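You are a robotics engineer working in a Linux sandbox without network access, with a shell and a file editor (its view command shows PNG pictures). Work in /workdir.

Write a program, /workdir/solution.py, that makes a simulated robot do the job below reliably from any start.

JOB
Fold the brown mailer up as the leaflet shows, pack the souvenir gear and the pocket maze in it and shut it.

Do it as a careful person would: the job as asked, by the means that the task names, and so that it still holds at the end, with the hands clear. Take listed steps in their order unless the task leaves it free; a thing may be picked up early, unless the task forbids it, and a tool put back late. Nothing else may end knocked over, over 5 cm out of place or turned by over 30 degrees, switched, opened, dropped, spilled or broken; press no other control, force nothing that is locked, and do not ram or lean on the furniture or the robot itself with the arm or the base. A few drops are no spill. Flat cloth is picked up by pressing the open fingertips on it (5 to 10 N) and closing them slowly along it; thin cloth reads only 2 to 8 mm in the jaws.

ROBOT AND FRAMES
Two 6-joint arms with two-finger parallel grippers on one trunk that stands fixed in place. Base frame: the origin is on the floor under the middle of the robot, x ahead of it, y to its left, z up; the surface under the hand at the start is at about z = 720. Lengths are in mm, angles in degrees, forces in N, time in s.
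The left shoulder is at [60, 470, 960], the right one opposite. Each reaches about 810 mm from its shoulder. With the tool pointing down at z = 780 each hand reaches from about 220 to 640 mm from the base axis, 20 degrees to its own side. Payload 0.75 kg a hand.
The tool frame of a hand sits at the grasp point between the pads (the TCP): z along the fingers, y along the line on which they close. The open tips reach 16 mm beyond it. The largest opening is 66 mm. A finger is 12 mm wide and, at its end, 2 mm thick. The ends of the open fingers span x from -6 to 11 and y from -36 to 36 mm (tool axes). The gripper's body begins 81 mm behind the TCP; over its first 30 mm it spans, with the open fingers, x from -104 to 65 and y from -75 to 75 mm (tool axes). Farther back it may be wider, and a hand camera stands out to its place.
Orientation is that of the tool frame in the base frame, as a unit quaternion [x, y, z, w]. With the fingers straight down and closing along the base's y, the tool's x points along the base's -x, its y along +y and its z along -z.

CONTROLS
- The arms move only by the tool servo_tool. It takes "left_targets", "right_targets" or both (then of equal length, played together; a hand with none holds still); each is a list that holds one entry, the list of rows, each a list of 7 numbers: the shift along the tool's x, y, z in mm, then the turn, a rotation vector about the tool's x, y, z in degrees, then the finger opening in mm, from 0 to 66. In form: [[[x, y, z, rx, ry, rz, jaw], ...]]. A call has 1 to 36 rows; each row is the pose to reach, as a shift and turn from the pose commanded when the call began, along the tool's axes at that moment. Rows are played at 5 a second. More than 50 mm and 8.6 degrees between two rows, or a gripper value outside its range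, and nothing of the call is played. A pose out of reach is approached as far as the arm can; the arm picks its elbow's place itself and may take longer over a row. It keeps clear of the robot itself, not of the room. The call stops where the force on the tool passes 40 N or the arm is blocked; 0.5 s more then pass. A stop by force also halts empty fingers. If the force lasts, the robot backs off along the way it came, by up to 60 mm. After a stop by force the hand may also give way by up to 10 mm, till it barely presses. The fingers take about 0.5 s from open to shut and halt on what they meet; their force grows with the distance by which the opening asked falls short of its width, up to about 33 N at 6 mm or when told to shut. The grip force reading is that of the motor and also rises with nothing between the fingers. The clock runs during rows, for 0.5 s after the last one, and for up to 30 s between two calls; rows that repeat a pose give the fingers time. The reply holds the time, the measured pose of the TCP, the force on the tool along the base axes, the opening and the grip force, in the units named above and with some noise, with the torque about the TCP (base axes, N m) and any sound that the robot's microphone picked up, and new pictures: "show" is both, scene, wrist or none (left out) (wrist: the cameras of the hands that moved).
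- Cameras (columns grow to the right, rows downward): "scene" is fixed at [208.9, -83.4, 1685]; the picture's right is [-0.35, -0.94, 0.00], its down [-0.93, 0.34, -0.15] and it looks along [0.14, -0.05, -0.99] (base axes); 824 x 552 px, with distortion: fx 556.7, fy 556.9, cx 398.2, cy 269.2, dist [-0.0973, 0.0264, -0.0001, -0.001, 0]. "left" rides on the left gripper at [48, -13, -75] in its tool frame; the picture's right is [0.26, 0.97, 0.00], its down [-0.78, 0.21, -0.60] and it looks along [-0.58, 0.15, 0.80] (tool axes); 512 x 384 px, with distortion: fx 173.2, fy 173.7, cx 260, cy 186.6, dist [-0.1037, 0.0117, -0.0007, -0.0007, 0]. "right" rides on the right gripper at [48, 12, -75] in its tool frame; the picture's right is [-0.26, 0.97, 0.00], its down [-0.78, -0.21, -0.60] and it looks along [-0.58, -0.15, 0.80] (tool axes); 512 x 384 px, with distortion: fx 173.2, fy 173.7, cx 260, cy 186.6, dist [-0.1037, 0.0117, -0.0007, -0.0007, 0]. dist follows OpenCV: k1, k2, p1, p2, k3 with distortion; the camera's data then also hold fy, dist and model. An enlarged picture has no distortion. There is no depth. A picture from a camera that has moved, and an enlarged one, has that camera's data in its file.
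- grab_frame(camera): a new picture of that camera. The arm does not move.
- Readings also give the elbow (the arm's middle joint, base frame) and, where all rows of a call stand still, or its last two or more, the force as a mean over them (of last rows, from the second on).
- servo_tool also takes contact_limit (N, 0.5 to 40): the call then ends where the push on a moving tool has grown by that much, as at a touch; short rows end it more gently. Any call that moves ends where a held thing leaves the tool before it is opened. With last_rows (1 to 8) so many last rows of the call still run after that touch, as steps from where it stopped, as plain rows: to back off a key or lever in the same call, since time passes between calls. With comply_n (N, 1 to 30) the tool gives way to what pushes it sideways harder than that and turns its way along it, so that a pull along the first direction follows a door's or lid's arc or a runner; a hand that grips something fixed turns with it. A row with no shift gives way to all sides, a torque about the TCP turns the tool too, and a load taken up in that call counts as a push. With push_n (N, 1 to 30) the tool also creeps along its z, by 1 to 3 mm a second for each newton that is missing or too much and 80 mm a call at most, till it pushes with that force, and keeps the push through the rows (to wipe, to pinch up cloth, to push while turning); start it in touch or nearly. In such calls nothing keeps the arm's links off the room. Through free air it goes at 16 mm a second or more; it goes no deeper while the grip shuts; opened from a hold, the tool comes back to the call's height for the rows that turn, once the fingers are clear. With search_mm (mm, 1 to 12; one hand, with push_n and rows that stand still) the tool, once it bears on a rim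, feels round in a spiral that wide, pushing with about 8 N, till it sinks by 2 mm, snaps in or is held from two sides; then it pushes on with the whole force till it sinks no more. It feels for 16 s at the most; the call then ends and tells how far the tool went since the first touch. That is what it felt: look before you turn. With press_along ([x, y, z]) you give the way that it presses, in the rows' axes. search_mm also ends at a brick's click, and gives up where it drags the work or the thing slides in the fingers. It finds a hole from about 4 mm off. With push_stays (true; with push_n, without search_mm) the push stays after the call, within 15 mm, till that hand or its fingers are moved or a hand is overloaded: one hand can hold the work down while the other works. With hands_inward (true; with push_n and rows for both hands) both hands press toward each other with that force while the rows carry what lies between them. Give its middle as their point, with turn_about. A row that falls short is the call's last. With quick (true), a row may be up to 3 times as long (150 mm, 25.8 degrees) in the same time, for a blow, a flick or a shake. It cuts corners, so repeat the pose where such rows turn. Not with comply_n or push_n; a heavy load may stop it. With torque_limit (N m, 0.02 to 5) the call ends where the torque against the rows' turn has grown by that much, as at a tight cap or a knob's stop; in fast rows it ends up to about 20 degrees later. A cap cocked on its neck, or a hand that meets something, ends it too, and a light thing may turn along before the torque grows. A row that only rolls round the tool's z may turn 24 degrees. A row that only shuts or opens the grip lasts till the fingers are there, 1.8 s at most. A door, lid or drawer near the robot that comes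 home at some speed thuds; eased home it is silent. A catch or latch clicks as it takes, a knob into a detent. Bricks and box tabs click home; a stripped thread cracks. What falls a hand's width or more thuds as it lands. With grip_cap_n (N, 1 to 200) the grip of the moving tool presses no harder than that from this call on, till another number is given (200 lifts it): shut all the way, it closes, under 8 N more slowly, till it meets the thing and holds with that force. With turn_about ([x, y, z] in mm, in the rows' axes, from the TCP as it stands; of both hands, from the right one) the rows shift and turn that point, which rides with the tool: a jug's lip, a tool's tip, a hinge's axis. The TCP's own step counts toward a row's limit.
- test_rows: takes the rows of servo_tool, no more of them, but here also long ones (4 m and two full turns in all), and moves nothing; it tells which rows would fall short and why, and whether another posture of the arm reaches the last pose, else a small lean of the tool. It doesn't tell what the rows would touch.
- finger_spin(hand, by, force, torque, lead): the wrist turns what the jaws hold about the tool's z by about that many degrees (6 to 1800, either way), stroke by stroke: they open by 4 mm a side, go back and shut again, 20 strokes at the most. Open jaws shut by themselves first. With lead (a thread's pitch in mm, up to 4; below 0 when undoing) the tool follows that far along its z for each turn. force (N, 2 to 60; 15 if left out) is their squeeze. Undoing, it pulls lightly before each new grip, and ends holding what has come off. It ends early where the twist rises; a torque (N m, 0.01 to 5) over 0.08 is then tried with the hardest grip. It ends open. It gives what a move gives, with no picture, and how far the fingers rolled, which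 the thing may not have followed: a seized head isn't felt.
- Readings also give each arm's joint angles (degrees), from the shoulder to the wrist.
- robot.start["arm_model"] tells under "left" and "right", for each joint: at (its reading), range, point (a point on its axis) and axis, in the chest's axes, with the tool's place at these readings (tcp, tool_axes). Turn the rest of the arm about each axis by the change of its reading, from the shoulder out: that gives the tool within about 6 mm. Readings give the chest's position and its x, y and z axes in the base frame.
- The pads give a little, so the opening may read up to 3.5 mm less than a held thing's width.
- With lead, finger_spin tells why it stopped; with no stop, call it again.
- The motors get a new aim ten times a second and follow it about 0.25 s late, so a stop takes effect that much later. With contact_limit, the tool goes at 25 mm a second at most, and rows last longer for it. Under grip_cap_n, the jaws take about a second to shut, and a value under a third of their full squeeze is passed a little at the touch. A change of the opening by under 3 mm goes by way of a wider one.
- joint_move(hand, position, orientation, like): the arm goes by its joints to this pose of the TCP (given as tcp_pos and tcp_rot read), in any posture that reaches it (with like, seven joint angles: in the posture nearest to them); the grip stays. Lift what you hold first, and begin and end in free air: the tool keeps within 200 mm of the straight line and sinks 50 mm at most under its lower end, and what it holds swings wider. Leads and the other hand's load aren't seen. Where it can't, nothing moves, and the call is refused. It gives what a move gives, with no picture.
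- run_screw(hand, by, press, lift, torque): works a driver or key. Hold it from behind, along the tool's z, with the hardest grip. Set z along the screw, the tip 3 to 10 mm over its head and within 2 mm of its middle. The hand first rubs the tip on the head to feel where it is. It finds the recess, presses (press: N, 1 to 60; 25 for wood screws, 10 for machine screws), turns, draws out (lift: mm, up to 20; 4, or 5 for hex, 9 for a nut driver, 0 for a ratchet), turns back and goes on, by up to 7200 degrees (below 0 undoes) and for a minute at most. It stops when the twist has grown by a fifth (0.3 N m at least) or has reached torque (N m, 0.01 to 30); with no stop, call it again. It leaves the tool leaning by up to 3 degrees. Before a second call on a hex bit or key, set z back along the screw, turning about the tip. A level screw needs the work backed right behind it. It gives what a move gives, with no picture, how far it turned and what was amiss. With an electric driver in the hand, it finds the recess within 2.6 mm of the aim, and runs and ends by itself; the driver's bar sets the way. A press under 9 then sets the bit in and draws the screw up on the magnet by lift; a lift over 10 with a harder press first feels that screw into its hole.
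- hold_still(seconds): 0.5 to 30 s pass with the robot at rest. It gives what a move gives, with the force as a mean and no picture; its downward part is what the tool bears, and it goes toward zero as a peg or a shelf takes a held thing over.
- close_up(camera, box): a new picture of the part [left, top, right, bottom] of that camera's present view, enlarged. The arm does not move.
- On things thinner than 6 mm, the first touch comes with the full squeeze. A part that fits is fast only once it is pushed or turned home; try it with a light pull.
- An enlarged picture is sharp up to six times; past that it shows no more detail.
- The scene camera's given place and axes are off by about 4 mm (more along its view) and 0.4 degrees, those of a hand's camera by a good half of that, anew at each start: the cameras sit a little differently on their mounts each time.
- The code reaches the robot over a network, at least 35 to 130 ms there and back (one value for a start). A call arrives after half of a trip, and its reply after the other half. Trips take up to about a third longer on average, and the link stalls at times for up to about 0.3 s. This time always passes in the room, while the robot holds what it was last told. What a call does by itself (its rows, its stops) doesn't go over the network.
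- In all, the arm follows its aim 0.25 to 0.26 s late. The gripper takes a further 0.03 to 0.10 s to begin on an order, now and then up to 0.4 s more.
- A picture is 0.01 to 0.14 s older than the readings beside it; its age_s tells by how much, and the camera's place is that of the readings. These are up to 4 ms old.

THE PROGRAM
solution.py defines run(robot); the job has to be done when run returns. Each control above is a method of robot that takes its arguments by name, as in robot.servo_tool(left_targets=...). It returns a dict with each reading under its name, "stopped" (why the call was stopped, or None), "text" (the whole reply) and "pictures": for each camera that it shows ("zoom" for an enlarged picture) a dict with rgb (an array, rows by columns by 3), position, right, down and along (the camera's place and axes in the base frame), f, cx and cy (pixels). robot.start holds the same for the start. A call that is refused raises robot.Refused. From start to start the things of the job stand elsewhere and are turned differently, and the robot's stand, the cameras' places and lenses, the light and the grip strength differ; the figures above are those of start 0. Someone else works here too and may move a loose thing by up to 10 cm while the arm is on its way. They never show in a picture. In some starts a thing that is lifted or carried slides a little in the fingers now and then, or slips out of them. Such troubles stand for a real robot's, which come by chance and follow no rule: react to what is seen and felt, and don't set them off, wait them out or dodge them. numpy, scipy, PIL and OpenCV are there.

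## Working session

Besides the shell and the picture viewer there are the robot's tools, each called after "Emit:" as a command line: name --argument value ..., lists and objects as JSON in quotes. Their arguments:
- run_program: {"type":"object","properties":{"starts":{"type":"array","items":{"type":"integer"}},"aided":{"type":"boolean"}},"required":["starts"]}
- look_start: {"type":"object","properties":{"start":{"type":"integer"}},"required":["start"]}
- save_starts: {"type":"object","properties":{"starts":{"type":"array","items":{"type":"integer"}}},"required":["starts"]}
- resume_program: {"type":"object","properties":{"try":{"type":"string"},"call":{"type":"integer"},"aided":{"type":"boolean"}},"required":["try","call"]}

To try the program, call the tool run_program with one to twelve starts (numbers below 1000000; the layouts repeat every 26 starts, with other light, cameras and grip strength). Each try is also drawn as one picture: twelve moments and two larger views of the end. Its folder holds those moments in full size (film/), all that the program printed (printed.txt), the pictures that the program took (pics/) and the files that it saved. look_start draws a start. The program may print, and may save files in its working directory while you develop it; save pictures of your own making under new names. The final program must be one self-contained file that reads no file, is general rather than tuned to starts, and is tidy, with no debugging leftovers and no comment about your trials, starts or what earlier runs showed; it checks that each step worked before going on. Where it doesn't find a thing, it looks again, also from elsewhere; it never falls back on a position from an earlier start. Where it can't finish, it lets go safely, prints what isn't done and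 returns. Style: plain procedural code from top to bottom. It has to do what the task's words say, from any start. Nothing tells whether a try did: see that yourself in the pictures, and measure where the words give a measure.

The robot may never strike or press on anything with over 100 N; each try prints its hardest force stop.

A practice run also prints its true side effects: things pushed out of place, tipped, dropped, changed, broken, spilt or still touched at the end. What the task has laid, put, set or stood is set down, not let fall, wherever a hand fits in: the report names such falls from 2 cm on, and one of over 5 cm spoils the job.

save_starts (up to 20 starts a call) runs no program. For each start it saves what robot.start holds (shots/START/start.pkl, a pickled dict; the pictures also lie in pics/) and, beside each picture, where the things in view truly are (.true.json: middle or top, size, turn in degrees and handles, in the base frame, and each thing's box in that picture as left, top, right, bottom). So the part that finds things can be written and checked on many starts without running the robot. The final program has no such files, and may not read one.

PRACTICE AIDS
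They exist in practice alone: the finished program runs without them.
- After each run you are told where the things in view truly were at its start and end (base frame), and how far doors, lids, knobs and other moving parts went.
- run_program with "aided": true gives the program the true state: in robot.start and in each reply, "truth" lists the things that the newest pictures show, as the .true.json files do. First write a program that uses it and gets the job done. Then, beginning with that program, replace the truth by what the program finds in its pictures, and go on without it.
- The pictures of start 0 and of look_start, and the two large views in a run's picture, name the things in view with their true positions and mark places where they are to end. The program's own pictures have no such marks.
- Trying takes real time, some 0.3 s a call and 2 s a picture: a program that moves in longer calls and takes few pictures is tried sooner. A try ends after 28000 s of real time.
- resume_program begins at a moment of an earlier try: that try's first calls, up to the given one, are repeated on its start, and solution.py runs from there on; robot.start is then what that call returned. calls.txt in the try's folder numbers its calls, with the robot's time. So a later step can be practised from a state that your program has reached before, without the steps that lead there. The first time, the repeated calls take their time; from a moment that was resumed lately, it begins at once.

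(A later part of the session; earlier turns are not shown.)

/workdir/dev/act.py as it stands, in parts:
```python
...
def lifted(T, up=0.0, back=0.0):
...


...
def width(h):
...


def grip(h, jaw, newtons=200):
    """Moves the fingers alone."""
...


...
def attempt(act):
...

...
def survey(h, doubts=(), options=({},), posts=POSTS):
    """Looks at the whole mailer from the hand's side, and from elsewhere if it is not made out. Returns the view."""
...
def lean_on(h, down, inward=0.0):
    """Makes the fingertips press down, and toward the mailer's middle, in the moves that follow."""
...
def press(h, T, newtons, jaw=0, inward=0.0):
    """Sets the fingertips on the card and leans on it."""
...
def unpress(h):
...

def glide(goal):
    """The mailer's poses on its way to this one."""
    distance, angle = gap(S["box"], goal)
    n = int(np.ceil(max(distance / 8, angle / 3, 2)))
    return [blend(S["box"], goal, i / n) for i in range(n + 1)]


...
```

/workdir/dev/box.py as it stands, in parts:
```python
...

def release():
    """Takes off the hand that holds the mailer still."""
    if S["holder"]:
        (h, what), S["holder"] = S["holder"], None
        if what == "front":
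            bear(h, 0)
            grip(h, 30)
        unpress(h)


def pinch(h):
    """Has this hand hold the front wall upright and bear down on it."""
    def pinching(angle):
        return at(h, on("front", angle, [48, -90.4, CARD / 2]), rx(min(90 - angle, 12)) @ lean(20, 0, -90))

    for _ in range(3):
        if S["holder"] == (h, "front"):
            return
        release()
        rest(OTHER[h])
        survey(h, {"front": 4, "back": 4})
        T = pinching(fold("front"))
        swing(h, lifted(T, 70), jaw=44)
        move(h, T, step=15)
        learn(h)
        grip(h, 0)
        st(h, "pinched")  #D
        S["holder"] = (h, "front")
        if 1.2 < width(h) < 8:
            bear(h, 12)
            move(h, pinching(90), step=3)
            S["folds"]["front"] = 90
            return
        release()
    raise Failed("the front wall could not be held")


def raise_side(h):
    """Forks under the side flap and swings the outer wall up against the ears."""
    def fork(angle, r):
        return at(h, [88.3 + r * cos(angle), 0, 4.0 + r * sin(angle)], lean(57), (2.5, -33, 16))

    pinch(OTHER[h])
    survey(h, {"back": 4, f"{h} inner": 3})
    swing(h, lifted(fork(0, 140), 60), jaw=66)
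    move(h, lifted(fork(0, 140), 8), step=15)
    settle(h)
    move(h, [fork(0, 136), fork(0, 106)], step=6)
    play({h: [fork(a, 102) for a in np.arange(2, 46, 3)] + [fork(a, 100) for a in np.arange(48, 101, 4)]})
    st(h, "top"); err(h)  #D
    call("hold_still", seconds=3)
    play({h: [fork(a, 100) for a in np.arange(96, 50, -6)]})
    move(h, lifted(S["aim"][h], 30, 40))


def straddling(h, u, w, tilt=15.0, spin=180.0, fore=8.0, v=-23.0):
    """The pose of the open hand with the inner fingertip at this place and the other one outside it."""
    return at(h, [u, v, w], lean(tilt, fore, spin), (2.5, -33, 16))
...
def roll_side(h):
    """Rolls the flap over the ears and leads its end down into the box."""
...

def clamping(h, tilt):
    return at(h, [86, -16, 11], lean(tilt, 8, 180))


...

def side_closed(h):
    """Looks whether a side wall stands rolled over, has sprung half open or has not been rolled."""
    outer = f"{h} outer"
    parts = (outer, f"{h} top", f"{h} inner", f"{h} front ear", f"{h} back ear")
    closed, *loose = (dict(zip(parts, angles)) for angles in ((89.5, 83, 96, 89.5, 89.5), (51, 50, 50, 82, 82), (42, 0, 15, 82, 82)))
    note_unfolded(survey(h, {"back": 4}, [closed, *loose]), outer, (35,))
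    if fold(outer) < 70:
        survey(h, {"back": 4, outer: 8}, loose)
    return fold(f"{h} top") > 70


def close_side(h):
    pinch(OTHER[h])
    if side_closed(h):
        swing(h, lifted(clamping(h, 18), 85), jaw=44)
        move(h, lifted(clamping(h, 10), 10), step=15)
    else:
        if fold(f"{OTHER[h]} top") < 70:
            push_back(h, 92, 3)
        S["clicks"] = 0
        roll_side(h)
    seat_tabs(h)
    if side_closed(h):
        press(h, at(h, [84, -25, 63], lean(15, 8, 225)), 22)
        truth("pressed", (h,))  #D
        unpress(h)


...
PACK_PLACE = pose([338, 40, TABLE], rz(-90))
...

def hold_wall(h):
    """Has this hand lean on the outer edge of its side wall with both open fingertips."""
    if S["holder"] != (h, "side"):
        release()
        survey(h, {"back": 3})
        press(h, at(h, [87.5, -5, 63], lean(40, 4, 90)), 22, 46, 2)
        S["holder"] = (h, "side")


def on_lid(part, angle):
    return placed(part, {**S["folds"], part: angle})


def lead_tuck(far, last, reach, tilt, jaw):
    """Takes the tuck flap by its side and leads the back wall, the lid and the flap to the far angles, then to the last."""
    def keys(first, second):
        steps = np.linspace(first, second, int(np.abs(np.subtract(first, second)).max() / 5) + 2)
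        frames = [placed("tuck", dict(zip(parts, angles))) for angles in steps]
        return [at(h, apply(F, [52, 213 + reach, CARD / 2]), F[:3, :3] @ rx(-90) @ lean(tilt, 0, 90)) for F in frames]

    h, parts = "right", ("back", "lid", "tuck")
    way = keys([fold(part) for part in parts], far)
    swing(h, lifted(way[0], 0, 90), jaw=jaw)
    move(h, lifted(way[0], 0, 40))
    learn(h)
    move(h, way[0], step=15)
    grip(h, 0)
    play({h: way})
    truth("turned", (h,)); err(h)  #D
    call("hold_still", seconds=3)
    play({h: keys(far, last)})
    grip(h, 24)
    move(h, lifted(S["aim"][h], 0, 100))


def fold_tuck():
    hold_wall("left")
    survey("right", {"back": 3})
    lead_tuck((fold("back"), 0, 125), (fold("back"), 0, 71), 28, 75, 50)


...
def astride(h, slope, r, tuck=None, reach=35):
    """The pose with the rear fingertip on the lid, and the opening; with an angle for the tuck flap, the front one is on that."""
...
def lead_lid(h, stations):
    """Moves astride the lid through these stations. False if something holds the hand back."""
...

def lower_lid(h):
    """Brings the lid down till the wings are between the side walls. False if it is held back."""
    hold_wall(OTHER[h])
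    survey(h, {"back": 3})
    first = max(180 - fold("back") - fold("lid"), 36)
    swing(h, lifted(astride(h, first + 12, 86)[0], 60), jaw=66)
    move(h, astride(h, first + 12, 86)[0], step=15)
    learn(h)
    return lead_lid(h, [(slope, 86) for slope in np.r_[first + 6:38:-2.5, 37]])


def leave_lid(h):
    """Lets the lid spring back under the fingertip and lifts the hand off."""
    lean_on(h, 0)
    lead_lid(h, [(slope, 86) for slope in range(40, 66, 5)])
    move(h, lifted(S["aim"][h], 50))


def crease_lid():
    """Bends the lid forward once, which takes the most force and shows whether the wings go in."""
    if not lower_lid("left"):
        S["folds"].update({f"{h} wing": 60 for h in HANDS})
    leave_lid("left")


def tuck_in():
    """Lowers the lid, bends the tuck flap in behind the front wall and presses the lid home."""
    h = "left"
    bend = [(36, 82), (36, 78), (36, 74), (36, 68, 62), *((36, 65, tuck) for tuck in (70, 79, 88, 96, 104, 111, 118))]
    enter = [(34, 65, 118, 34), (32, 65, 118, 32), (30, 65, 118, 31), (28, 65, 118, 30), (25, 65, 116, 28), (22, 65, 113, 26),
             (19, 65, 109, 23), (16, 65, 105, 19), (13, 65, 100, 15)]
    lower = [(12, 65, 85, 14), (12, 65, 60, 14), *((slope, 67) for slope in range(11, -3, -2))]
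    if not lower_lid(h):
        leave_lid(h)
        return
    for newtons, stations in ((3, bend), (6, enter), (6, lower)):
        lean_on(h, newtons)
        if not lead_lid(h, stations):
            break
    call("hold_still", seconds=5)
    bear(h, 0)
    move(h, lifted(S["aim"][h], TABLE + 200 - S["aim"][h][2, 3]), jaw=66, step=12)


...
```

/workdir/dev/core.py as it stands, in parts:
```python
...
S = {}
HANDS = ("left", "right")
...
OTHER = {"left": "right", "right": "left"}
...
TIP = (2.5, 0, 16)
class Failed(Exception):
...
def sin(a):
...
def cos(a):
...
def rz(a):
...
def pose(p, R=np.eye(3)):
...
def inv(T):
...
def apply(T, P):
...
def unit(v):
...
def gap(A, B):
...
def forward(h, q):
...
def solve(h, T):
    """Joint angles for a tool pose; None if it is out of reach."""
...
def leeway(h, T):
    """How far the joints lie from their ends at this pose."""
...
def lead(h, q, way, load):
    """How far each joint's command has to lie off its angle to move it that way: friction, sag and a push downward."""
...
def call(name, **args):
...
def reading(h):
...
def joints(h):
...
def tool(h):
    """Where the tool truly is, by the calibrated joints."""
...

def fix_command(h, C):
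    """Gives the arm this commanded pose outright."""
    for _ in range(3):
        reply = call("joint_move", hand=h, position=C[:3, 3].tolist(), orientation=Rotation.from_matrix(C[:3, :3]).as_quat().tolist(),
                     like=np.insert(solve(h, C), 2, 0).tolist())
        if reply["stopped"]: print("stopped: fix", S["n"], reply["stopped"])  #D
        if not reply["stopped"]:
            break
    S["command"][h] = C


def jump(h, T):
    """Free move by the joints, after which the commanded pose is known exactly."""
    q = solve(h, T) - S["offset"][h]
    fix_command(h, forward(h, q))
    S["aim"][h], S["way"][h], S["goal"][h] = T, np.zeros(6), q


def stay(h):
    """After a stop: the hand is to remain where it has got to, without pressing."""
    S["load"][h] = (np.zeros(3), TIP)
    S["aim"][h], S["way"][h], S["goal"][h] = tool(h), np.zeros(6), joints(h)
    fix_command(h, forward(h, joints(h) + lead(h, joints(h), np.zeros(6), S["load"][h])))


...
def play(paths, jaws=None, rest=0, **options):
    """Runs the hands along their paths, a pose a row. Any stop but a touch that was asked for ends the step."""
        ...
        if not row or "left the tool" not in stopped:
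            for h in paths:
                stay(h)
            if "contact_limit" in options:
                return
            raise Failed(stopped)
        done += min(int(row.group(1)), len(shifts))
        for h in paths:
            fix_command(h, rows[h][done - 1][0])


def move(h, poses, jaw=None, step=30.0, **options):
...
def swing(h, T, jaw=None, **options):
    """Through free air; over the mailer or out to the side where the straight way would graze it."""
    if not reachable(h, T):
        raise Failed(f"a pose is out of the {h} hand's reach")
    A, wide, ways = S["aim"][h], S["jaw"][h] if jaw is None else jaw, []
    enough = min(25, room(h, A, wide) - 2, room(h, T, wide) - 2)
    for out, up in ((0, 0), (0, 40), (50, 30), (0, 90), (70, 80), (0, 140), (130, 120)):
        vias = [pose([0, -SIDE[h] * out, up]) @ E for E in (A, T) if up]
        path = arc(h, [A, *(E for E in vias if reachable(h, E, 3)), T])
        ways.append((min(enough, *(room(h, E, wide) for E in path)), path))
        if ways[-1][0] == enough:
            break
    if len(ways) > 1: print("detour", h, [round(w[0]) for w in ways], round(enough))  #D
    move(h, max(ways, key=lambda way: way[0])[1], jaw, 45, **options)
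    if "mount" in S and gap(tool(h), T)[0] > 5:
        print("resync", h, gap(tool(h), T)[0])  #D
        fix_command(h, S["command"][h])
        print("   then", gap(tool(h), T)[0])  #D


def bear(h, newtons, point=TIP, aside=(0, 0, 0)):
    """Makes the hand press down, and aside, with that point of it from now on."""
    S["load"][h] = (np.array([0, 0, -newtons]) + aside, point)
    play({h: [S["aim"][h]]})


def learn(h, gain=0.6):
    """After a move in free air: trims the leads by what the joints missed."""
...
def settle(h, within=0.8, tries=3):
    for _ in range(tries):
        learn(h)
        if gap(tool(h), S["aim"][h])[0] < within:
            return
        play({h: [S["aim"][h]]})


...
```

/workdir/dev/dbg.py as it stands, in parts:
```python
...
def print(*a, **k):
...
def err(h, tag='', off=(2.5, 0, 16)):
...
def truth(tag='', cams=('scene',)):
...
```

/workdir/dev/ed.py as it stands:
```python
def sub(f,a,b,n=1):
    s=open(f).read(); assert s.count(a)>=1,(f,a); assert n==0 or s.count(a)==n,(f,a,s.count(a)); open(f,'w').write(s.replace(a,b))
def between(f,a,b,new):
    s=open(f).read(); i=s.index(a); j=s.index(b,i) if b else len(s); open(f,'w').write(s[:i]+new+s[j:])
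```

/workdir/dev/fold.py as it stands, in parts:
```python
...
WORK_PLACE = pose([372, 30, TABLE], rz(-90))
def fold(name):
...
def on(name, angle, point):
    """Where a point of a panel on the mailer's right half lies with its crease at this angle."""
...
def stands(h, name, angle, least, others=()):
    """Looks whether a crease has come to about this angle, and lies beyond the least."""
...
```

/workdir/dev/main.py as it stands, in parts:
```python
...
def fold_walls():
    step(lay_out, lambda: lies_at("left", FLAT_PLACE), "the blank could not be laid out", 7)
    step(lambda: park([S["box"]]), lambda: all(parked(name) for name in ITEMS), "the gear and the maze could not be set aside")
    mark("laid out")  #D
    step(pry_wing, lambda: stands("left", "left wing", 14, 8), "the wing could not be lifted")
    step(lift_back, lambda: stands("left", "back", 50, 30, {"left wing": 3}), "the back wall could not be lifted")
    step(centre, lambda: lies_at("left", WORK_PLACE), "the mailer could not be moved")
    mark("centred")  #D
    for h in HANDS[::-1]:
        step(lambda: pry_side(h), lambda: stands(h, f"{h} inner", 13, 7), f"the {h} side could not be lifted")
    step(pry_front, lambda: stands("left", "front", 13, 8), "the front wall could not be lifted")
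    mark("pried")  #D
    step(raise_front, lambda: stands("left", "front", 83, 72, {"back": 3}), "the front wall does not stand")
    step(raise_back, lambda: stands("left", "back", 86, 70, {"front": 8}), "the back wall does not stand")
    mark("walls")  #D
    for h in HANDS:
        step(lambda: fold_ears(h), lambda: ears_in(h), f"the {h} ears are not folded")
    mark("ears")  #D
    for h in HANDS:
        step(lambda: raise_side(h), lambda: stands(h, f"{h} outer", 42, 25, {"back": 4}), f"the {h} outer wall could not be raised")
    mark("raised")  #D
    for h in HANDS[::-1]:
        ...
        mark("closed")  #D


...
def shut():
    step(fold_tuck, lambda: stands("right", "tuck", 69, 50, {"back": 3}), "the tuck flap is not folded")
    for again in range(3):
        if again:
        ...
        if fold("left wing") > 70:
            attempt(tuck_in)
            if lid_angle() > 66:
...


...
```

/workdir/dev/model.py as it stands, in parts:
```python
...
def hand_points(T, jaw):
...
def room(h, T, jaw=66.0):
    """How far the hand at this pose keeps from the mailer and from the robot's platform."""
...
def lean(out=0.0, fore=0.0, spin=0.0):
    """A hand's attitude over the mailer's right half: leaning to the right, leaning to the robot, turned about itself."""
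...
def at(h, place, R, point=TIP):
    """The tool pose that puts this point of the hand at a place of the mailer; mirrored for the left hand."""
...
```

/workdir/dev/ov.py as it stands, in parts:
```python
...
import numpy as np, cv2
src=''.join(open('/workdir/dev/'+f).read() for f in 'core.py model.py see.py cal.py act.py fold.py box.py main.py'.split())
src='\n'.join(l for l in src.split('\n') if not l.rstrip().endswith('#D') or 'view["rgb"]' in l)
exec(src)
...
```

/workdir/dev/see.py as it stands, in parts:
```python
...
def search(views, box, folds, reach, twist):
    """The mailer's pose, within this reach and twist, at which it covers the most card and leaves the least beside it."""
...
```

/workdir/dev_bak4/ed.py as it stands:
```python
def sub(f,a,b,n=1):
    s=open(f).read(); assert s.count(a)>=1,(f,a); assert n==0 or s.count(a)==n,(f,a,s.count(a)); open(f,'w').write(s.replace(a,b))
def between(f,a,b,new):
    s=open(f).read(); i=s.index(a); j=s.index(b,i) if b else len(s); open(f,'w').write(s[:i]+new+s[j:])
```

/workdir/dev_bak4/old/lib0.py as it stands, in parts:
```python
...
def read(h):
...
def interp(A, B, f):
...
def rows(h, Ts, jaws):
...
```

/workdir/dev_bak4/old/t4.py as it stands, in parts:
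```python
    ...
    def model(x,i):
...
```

```bash
cd /workdir/dev; cat > /tmp/e1.py <<'EOF'
import sys; sys.path.insert(0,'/workdir/dev')
from ed import *
# stops
between('core.py','def fix_command(h, C):','def jump(h, T):','''def fix_command(h, C):
    """Gives the arm this commanded pose outright."""
    call("joint_move", hand=h, position=C[:3, 3].tolist(), orientation=Rotation.from_matrix(C[:3, :3]).as_quat().tolist(),
         like=np.insert(solve(h, C), 2, 0).tolist())
    S["command"][h] = C


def resume(h, C):
    """After a stop, which makes the measured pose the commanded one: commands this pose again if the robot allows."""
    S["command"][h] = reading(h)
    try:
        fix_command(h, C)
    except S["robot"].Refused:
        print("stopped: resume refused", h)  #D
        pass  #D
        play({h: [S["aim"][h]]}) if False else None  #D


''')
between('core.py','def resume(h, C):','def jump(h, T):','''def resume(h, C):
    """After a stop, which makes the measured pose the commanded one: commands this pose instead if the robot allows."""
    try:
        fix_command(h, C)
    except S["robot"].Refused:
        print("stopped: resume refused", h)  #D
        S["command"][h] = reading(h)


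''')
sub('core.py','''    fix_command(h, forward(h, joints(h) + lead(''','''    resume(h, forward(h, joints(h) + lead(''')
sub('core.py','''        row = re.search(r"row (\\d+)", stopped)
''','''        for h in HANDS:
            if h not in paths and reply["stopped"]:
                resume(h, S["command"][h])
                err(h, "other hand")  #D
        row = re.search(r"row (\\d+)", stopped)
''')
sub('core.py','''            fix_command(h, rows[h][done - 1][0])''','''            resume(h, rows[h][done - 1][0])''')
between('core.py','    if "mount" in S and gap(tool(h), T)[0] > 5:','\n\ndef bear','''    if "mount" in S and gap(tool(h), T)[0] > 10: print("stopped: far off", h, gap(tool(h), T)[0])  #D
''')
# retries start with a fresh hold
sub('act.py','''    for _ in range(tries):
        attempt(act)
        if done():
            return
    raise Failed(what)''','''    for _ in range(tries):
        attempt(act)
        if done():
            return
        release()
    raise Failed(what)''')
s=open('box.py').read()
i=s.index('def release():'); j=s.index('def pinch(h):')
rel=s[i:j]; open('box.py','w').write(s[:i]+s[j:])
sub('act.py','def glide(goal):',rel+'def glide(goal):')
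# seating
between('box.py','def clamping(h, tilt):','def side_closed(h):','''def reroll_side(h):
    """Pushes a wall that has sprung half open upright with the outer finger, and leads its end down with the inner one."""
    def pushing(angle):
        return at(h, on("right outer", angle, [126, -16, -1]), lean(np.interp(angle, [50, 90], [55, 40]), 8, 180), (2.5, 33, 16))

    def leading(slope, w):
        inner = np.array([83 - 42 * cos(slope), -16, 62 - 42 * sin(slope)])
        span = [90.5, -16, w] - inner
        jaw = np.linalg.norm(span)
        return at(h, inner, lean(np.degrees(np.arctan2(-span[2], span[0])), 8, 180), (2.5, -jaw / 2, 16)), jaw

    first = fold(f"{h} outer") - 14
    swing(h, lifted(pushing(first), 20, 70), jaw=66)
    move(h, pushing(first), step=15)
    learn(h)
    play({h: [pushing(a) for a in np.r_[first:90:4, 90]]})
    truth("upright", (h,)); err(h)  #D
    poses, jaws = zip(*(leading(slope, np.interp(slope, [-10, 55], [35, 18])) for slope in range(-10, 66, 5)))
    play({h: poses}, {h: jaws})
    truth("led", (h,)); err(h)  #D


def clamping(h, tilt):
    return at(h, [86, -16, 11], lean(tilt, 8, 180))


def seat_tabs(h):
    """Squeezes the rolled wall low down so that the tabs slide to their slots, and rocks it ever harder till they click in."""
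    move(h, clamping(h, 0), step=8)
    grip(h, 0, 7)
    for newtons, tilt in ((16, 7), (24, 9), (33, 11)):
        if h == "right" and not S.get("tested"): S["tested"] = True; break  #T
        grip(h, 0, newtons)
        truth("squeezed", (h,)); err(h)  #D
        lean_on(h, 0.37 * newtons)
        move(h, [clamping(h, tilt - 1), clamping(h, -tilt)] * 2, rest=1)
        truth("rocked", (h,)); err(h)  #D
        if S["clicks"] >= 2:
            break
    lean_on(h, 0)
    move(h, clamping(h, -2))
    grip(h, 44)
    move(h, [lifted(clamping(h, 10), 10), lifted(clamping(h, 18), 85)])


''')
sub('box.py','''        S["clicks"] = 0
        roll_side(h)
''','''        S["clicks"] = 0
        (reroll_side if fold(f"{h} top") > 25 else roll_side)(h)
''')
# holding and shoving
between('box.py','def hold_wall(h):','def on_lid(','''def on_wall(h):
    return at(h, [87.5, -5, 63], lean(40, 4, 90))


def shove_back():
    """Slides a box that has given way back to its place, with a hand on each side wall."""
    for h in HANDS:
        press(h, on_wall(h), 12, 46, 2)
    for h in HANDS:
        S["load"][h] = (S["load"][h][0] + 4 * unit(PACK_PLACE[:3, 3] - S["box"][:3, 3]), TIP)
    play({h: [box @ inv(S["box"]) @ S["aim"][h] for box in glide(PACK_PLACE)[1:]] for h in HANDS})
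    truth("shoved"); [err(h) for h in HANDS]  #D
    for h in HANDS:
        bear(h, 0)
    for h in HANDS:
        unpress(h)
    S["box"] = PACK_PLACE


def hold_wall(h):
    """Has this hand lean on the outer edge of its side wall with both open fingertips."""
    if S["holder"] != (h, "side"):
        release()
        survey(h, {"back": 3})
        distance, angle = gap(S["box"], PACK_PLACE)
        if distance > 25 or angle > 12:
            shove_back()
            survey(h, {"back": 3})
        press(h, on_wall(h), 22, 46, 2)
        S["holder"] = (h, "side")


''')
sub('box.py','''    """Takes the tuck flap by its side and leads the back wall, the lid and the flap to the far angles, then to the last."""
''','''    """Takes the tuck flap by its side and leads the back wall, the lid and the flap to the far angles, then to the last.

    True if the fingers had the flap at the far angles.
    """
''')
sub('box.py','''    call("hold_still", seconds=3)
    play({h: keys(far, last)})
    grip(h, 24)
    move(h, lifted(S["aim"][h], 0, 100))
''','''    call("hold_still", seconds=3)
    held = 1.2 < width(h) < 8 and gap(tool(h), way[-1])[0] < 8
    play({h: keys(far, last)})
    grip(h, 24)
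    move(h, lifted(S["aim"][h], 0, 100))
    return held
''')
sub('box.py','''    lead_tuck((fold("back"), 0, 125), (fold("back"), 0, 71), 28, 75, 50)
''','''    if lead_tuck((fold("back"), 0, 125), (fold("back"), 0, 71), 28, 75, 50):
        S["folds"]["tuck"] = 69
''')
sub('main.py','''lambda: stands("right", "tuck", 69, 50, {"back": 3}), "the tuck''','''lambda: fold("tuck") > 50 or stands("right", "tuck", 69, 50, {"back": 3}), "the tuck''')
between('box.py','def lower_lid(h):','def leave_lid','''def lower_lid(h, last):
    """Brings the lid down to this slope, at which the wings are between the side walls. False if it is held back."""
    hold_wall(OTHER[h])
    if not S.get("tested2"): S["tested2"] = True; release()  #T
    survey(h, {"back": 3})
    first = max(180 - fold("back") - fold("lid"), last)
    swing(h, lifted(astride(h, first + 12, 86)[0], 60), jaw=66)
    move(h, astride(h, first + 12, 86)[0], step=15)
    learn(h)
    return lead_lid(h, [(slope, 86) for slope in np.r_[first + 6:last + 1:-2.5, last]])


''')
sub('box.py','''    if not lower_lid("left"):''','''    if not lower_lid("left", 37):''')
between('box.py','def tuck_in():','    lower = [','''def tuck_in(high):
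    """Bends the tuck flap in with the lid at this slope, and lowers the lid so that the flap goes in behind the front wall."""
    h = "left"
    bend = [(high, 82), (high, 78), (high, 74), (high, 68, 62), *((high, 65, tuck) for tuck in (70, 79, 88, 96, 104, 111, 118))]
    enter = [*((slope, 65, 118) for slope in range(high - 2, 35, -2)), (34, 65, 118, 34), (32, 65, 118, 32), (30, 65, 118, 31),
             (28, 65, 118, 30), (25, 65, 116, 28), (22, 65, 113, 26), (19, 65, 109, 23), (16, 65, 105, 19), (13, 65, 100, 15)]
''')
sub('box.py','''    if not lower_lid(h):
        leave_lid(h)''','''    if not lower_lid(h, high + 1):
        leave_lid(h)''')
sub('box.py','''    for newtons, stations in ((3, bend), (6, enter), (6, lower)):''','''    for newtons, stations in ((2, bend), (6, enter), (6, lower)):''')
sub('main.py','''attempt(tuck_in)''','''attempt(lambda: tuck_in(44 + 2 * again))''')
sub('box.py','''range(40, 66, 5)''','''range(46, 67, 5)''')
EOF
python /tmp/e1.py; grep -n "def resume" -A10 core.py; grep -n "def swing" -A20 core.py | tail -8; cat > mk.sh <<'EOF'
cd /workdir/dev; cat core.py model.py see.py cal.py dbg.py act.py fold.py box.py "$@" | if [ -n "$TEST" ]; then cat; else grep -v '#T$'; fi > ../solution.py
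EOF
sed -i "s/if not l.rstrip().endswith('#D') or/if not l.rstrip().endswith(('#D','#T')) or/" ov.py
cat > q5.py <<'EOF'
from ov import *
S['offset']={h:np.zeros(6) for h in HANDS}; S['box']=pose([8,5,0])@WORK_PLACE
for h in HANDS:
    S['folds']={'front':90,'back':84,f'{h} outer':52,f'{h} top':42,f'{h} inner':63}
    def pushing(angle):
        return at(h, on("right outer", angle, [126, -16, -1]), lean(np.interp(angle, [50, 90], [55, 40]), 8, 180), (2.5, 33, 16))
    def leading(slope, w):
        inner = np.array([83 - 42 * cos(slope), -16, 62 - 42 * sin(slope)])
        span = [90.5, -16, w] - inner
        jaw = np.linalg.norm(span)
        return at(h, inner, lean(np.degrees(np.arctan2(-span[2], span[0])), 8, 180), (2.5, -jaw / 2, 16)), jaw
    for T in (lifted(pushing(38),20,70),lifted(pushing(38),10,35),pushing(38),pushing(52),pushing(90),leading(-10,35)[0],leading(30,25)[0],leading(65,18)[0],clamping(h,-11),clamping(h,10)):
        M=inv(S['box'])@T
        print(h,round(leeway(h,T)),round(room(h,T)),apply(M,[[2.5,33,16],[2.5,-33,16]]).round().tolist(), hand_points(T,66)[:,2].min().round()-720)
EOF
python q5.py
```

```text
197:def resume(h, C):
198-    """After a stop, which makes the measured pose the commanded one: commands this pose instead if the robot allows."""
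199-    try:
200-        fix_command(h, C)
201-    except S["robot"].Refused:
202-        print("stopped: resume refused", h)  #D
203-        S["command"][h] = reading(h)
204-
205-
206-def jump(h, T):
207-    """Free move by the joints, after which the commanded pose is known exactly."""
325-    move(h, max(ways, key=lambda way: way[0])[1], jaw, 45, **options)
326-    if "mount" in S and gap(tool(h), T)[0] > 10: print("stopped: far off", h, gap(tool(h), T)[0])  #D
327-
328-
329-def bear(h, newtons, point=TIP, aside=(0, 0, 0)):
330-    """Makes the hand press down, and aside, with that point of it from now on."""
331-    S["load"][h] = (np.array([0, 0, -newtons]) + aside, point)
332-    play({h: [S["aim"][h]]})
left 36 40 [[-138.0, -26.0, 137.0], [-176.0, -26.0, 82.0]] 80.0
left 40 23 [[-110.0, -21.0, 107.0], [-148.0, -21.0, 53.0]] 50.0
left 34 3 [[-82.0, -16.0, 77.0], [-119.0, -16.0, 23.0]] 21.0
left 36 2 [[-75.0, -16.0, 83.0], [-113.0, -16.0, 30.0]] 27.0
left 20 2 [[-40.0, -16.0, 81.0], [-90.0, -16.0, 39.0]] 37.0
left 16 3 [[-39.0, -16.0, 71.0], [-93.0, -16.0, 33.0]] 31.0
left 18 0 [[-38.0, -16.0, 44.0], [-100.0, -16.0, 22.0]] 20.0
left 22 0 [[-46.0, -16.0, 29.0], [-110.0, -16.0, 13.0]] 12.0
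left 25 0 [[-54.0, -16.0, 5.0], [-118.0, -16.0, 17.0]] 3.0
left 24 5 [[-54.0, -16.0, 17.0], [-118.0, -16.0, 5.0]] 4.0
right 37 40 [[176.0, -26.0, 82.0], [138.0, -26.0, 137.0]] 80.0
right 36 23 [[148.0, -21.0, 53.0], [110.0, -21.0, 107.0]] 50.0
right 31 3 [[119.0, -16.0, 23.0], [82.0, -16.0, 77.0]] 21.0
right 32 2 [[113.0, -16.0, 30.0], [75.0, -16.0, 83.0]] 27.0
right 13 2 [[90.0, -16.0, 39.0], [40.0, -16.0, 81.0]] 37.0
right -7 3 [[93.0, -16.0, 33.0], [39.0, -16.0, 71.0]] 31.0
right 24 0 [[100.0, -16.0, 22.0], [38.0, -16.0, 44.0]] 20.0
right 27 0 [[110.0, -16.0, 13.0], [46.0, -16.0, 29.0]] 12.0
right 15 0 [[118.0, -16.0, 17.0], [54.0, -16.0, 5.0]] 3.0
right 26 5 [[118.0, -16.0, 5.0], [54.0, -16.0, 17.0]] 4.0
```

```bash
cd /workdir/dev; cat > q5.py <<'EOF'
from ov import *
S['offset']={h:np.zeros(6) for h in HANDS}
def path(h,fore,spin,t0,t1,r):
    def pushing(angle):
        return at(h, on("right outer", angle, [126, -16, -1]), lean(np.interp(angle, [50, 90], [t0, t1]), fore, spin), (2.5, 33, 16))
    def leading(slope, w):
        inner = np.array([83 - r * cos(slope), -16, 62 - r * sin(slope)])
        span = [90.5, -16, w] - inner
        jaw = np.linalg.norm(span)
        return at(h, inner, lean(np.degrees(np.arctan2(-span[2], span[0])), fore, spin), (2.5, -jaw / 2, 16)), jaw
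    return [lifted(pushing(38),20,70),pushing(38),pushing(52),pushing(70),pushing(90)]+[leading(s,np.interp(s,[-10,55],[35,18]))[0] for s in (-10,0,15,30,50,65)]+[clamping(h,0)]
S['box']=pose([8,5,0])@WORK_PLACE
for h in HANDS:
    for T in path(h,8,180,55,40,42): print(h,solve(h,T).round())
for fore in (-5,0,4,8,14):
  for spin in (180,190):
    out=[]
    for h in HANDS:
      m=[]
      for d in ((0,0,0),(15,10,-3),(15,-10,3),(-8,10,3),(-8,-10,-3)):
        S['box']=pose([d[0],d[1],0])@WORK_PLACE@pose([0,0,0],rz(d[2]))
        m.append(min(leeway(h,T) for T in path(h,fore,spin,55,40,42)))
      out.append(round(min(m)))
    print(fore,spin,out)
EOF
python q5.py
```

```text
left [ 21.  19. 136. 102.  46. 115.]
left [ 30.  34. 127. 117.  45. 105.]
left [ 32.  32. 127. 116.  43. 108.]
left [ 36.  29. 124. 109.  33. 118.]
left [ 41.  28. 119.  94.  23. 137.]
left [ 42.  29. 117.  80.  19. 151.]
left [ 44.  29. 115.  63.  18. 168.]
left [  46.   30.  112.   39.   18. -168.]
left [  47.   32.  109.   23.   20. -152.]
left [  48.   33.  108.   14.   22. -143.]
left [  49.   34.  106.    6.   25. -136.]
left [  52.   38.   98.  -10.   40. -121.]
right [ 33.  22. 129. 110.  40. 118.]
right [ 40.  37. 118. 122.  39. 110.]
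right [ 41.  36. 117. 120.  36. 113.]
right [ 44.  34. 113. 109.  27. 127.]
right [ 48.  34. 107.  83.  19. 155.]
right [ 49.  35. 104.  62.  17. 175.]
right [  51.   35.  102.   44.   18. -166.]
right [  52.   37.   98.   24.   22. -147.]
right [  53.   38.   95.   13.   26. -136.]
right [  54.   40.   93.    7.   29. -131.]
right [  54.   41.   91.    2.   33. -126.]
right [  57.   46.   80.   -9.   49. -117.]
-5 180 [-10, -12]
-5 190 [-10, -12]
0 180 [-11, -10]
0 190 [-10, -12]
4 180 [-11, -9]
4 190 [-12, -10]
8 180 [-9, -10]
8 190 [-10, -11]
14 180 [-7, -9]
14 190 [-7, -7]
```

```bash
cd /workdir/dev; cat > /tmp/e1.py <<'EOF'
import sys; sys.path.insert(0,'/workdir/dev')
from ed import *
between('box.py','def reroll_side(h):','def clamping(','''def reroll_side(h):
    """Pushes a wall that has sprung half open upright with the outer finger, and leads its end down with the inner one."""
    def pushing(angle):
        return at(h, on("right outer", angle, [136, -10, -1]), lean(21, 8, 190), (2.5, 33, 16))

    def leading(slope):
        u, w, tilt = 83 - 42 * cos(slope), 62 - 42 * sin(slope), np.interp(slope, [25, 65], [21, 8])
        jaw = (90.5 - u) / cos(tilt)
        return at(h, [u, -16, w], lean(tilt, 8, np.interp(slope, [25, 65], [190, 180])), (2.5, -jaw / 2, 16)), jaw

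    first = fold(f"{h} outer") - 13
    swing(h, lifted(pushing(first), 0, 80), jaw=66)
    move(h, pushing(first), step=10)
    play({h: [pushing(a) for a in np.r_[first:90:4, 90]]})
    truth("upright", (h,)); err(h)  #D
    poses, jaws = zip(*(leading(slope) for slope in range(-10, 66, 5)))
    play({h: poses}, {h: jaws})
    truth("led", (h,)); err(h)  #D


''')
EOF
python /tmp/e1.py; cat > q5.py <<'EOF'
from ov import *
S['offset']={h:np.zeros(6) for h in HANDS}
def path(h,spin):
    def pushing(angle):
        return at(h, on("right outer", angle, [136, -10, -1]), lean(21, 8, spin), (2.5, 33, 16))
    def leading(slope):
        u, w, tilt = 83 - 42 * cos(slope), 62 - 42 * sin(slope), np.interp(slope, [25, 65], [21, 8])
        jaw = (90.5 - u) / cos(tilt)
        return at(h, [u, -16, w], lean(tilt, 8, np.interp(slope, [25, 65], [spin, 180])), (2.5, -jaw / 2, 16)), jaw
    return [lifted(pushing(38),0,80),pushing(38),pushing(52),pushing(70),pushing(90)]+[leading(s)[0] for s in (-10,0,15,30,50,65)]+[clamping(h,t) for t in (0,-11,10)]
for spin in (180,190,200):
    for h in HANDS:
      m=[]
      for d in ((0,0,0),(15,10,-3),(15,-10,3),(-8,10,3),(-8,-10,-3)):
        S['box']=pose([d[0],d[1],0])@WORK_PLACE@pose([0,0,0],rz(d[2]))
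        m.append([leeway(h,T) for T in path(h,spin)])
      print(spin,h,np.min(m,0).round())
EOF
python q5.py
```

```text
180 left [ 7.  1.  5.  9. 13. 12. 11.  9. 12. 22. 27. 28. 22. 22.]
180 right [18. 16. 18. 22. 24. 22. 21. 20. 21. 26. 24. 20. 13. 25.]
190 left [16. 11. 14. 18. 19. 17. 16. 15. 15. 22. 27. 28. 22. 22.]
190 right [26. 18. 20. 22. 24. 22. 21. 20. 20. 26. 24. 20. 13. 25.]
200 left [24. 15. 16. 18. 20. 17. 16. 14. 15. 21. 27. 28. 22. 22.]
200 right [27. 19. 20. 23. 25. 22. 21. 19. 20. 26. 24. 20. 13. 25.]
```

```bash
cd /workdir; TEST=1 sh dev/mk.sh main.py; python -c "import solution"; rm -f dbg.txt; grep -c '#T' solution.py
```

```text
2
```

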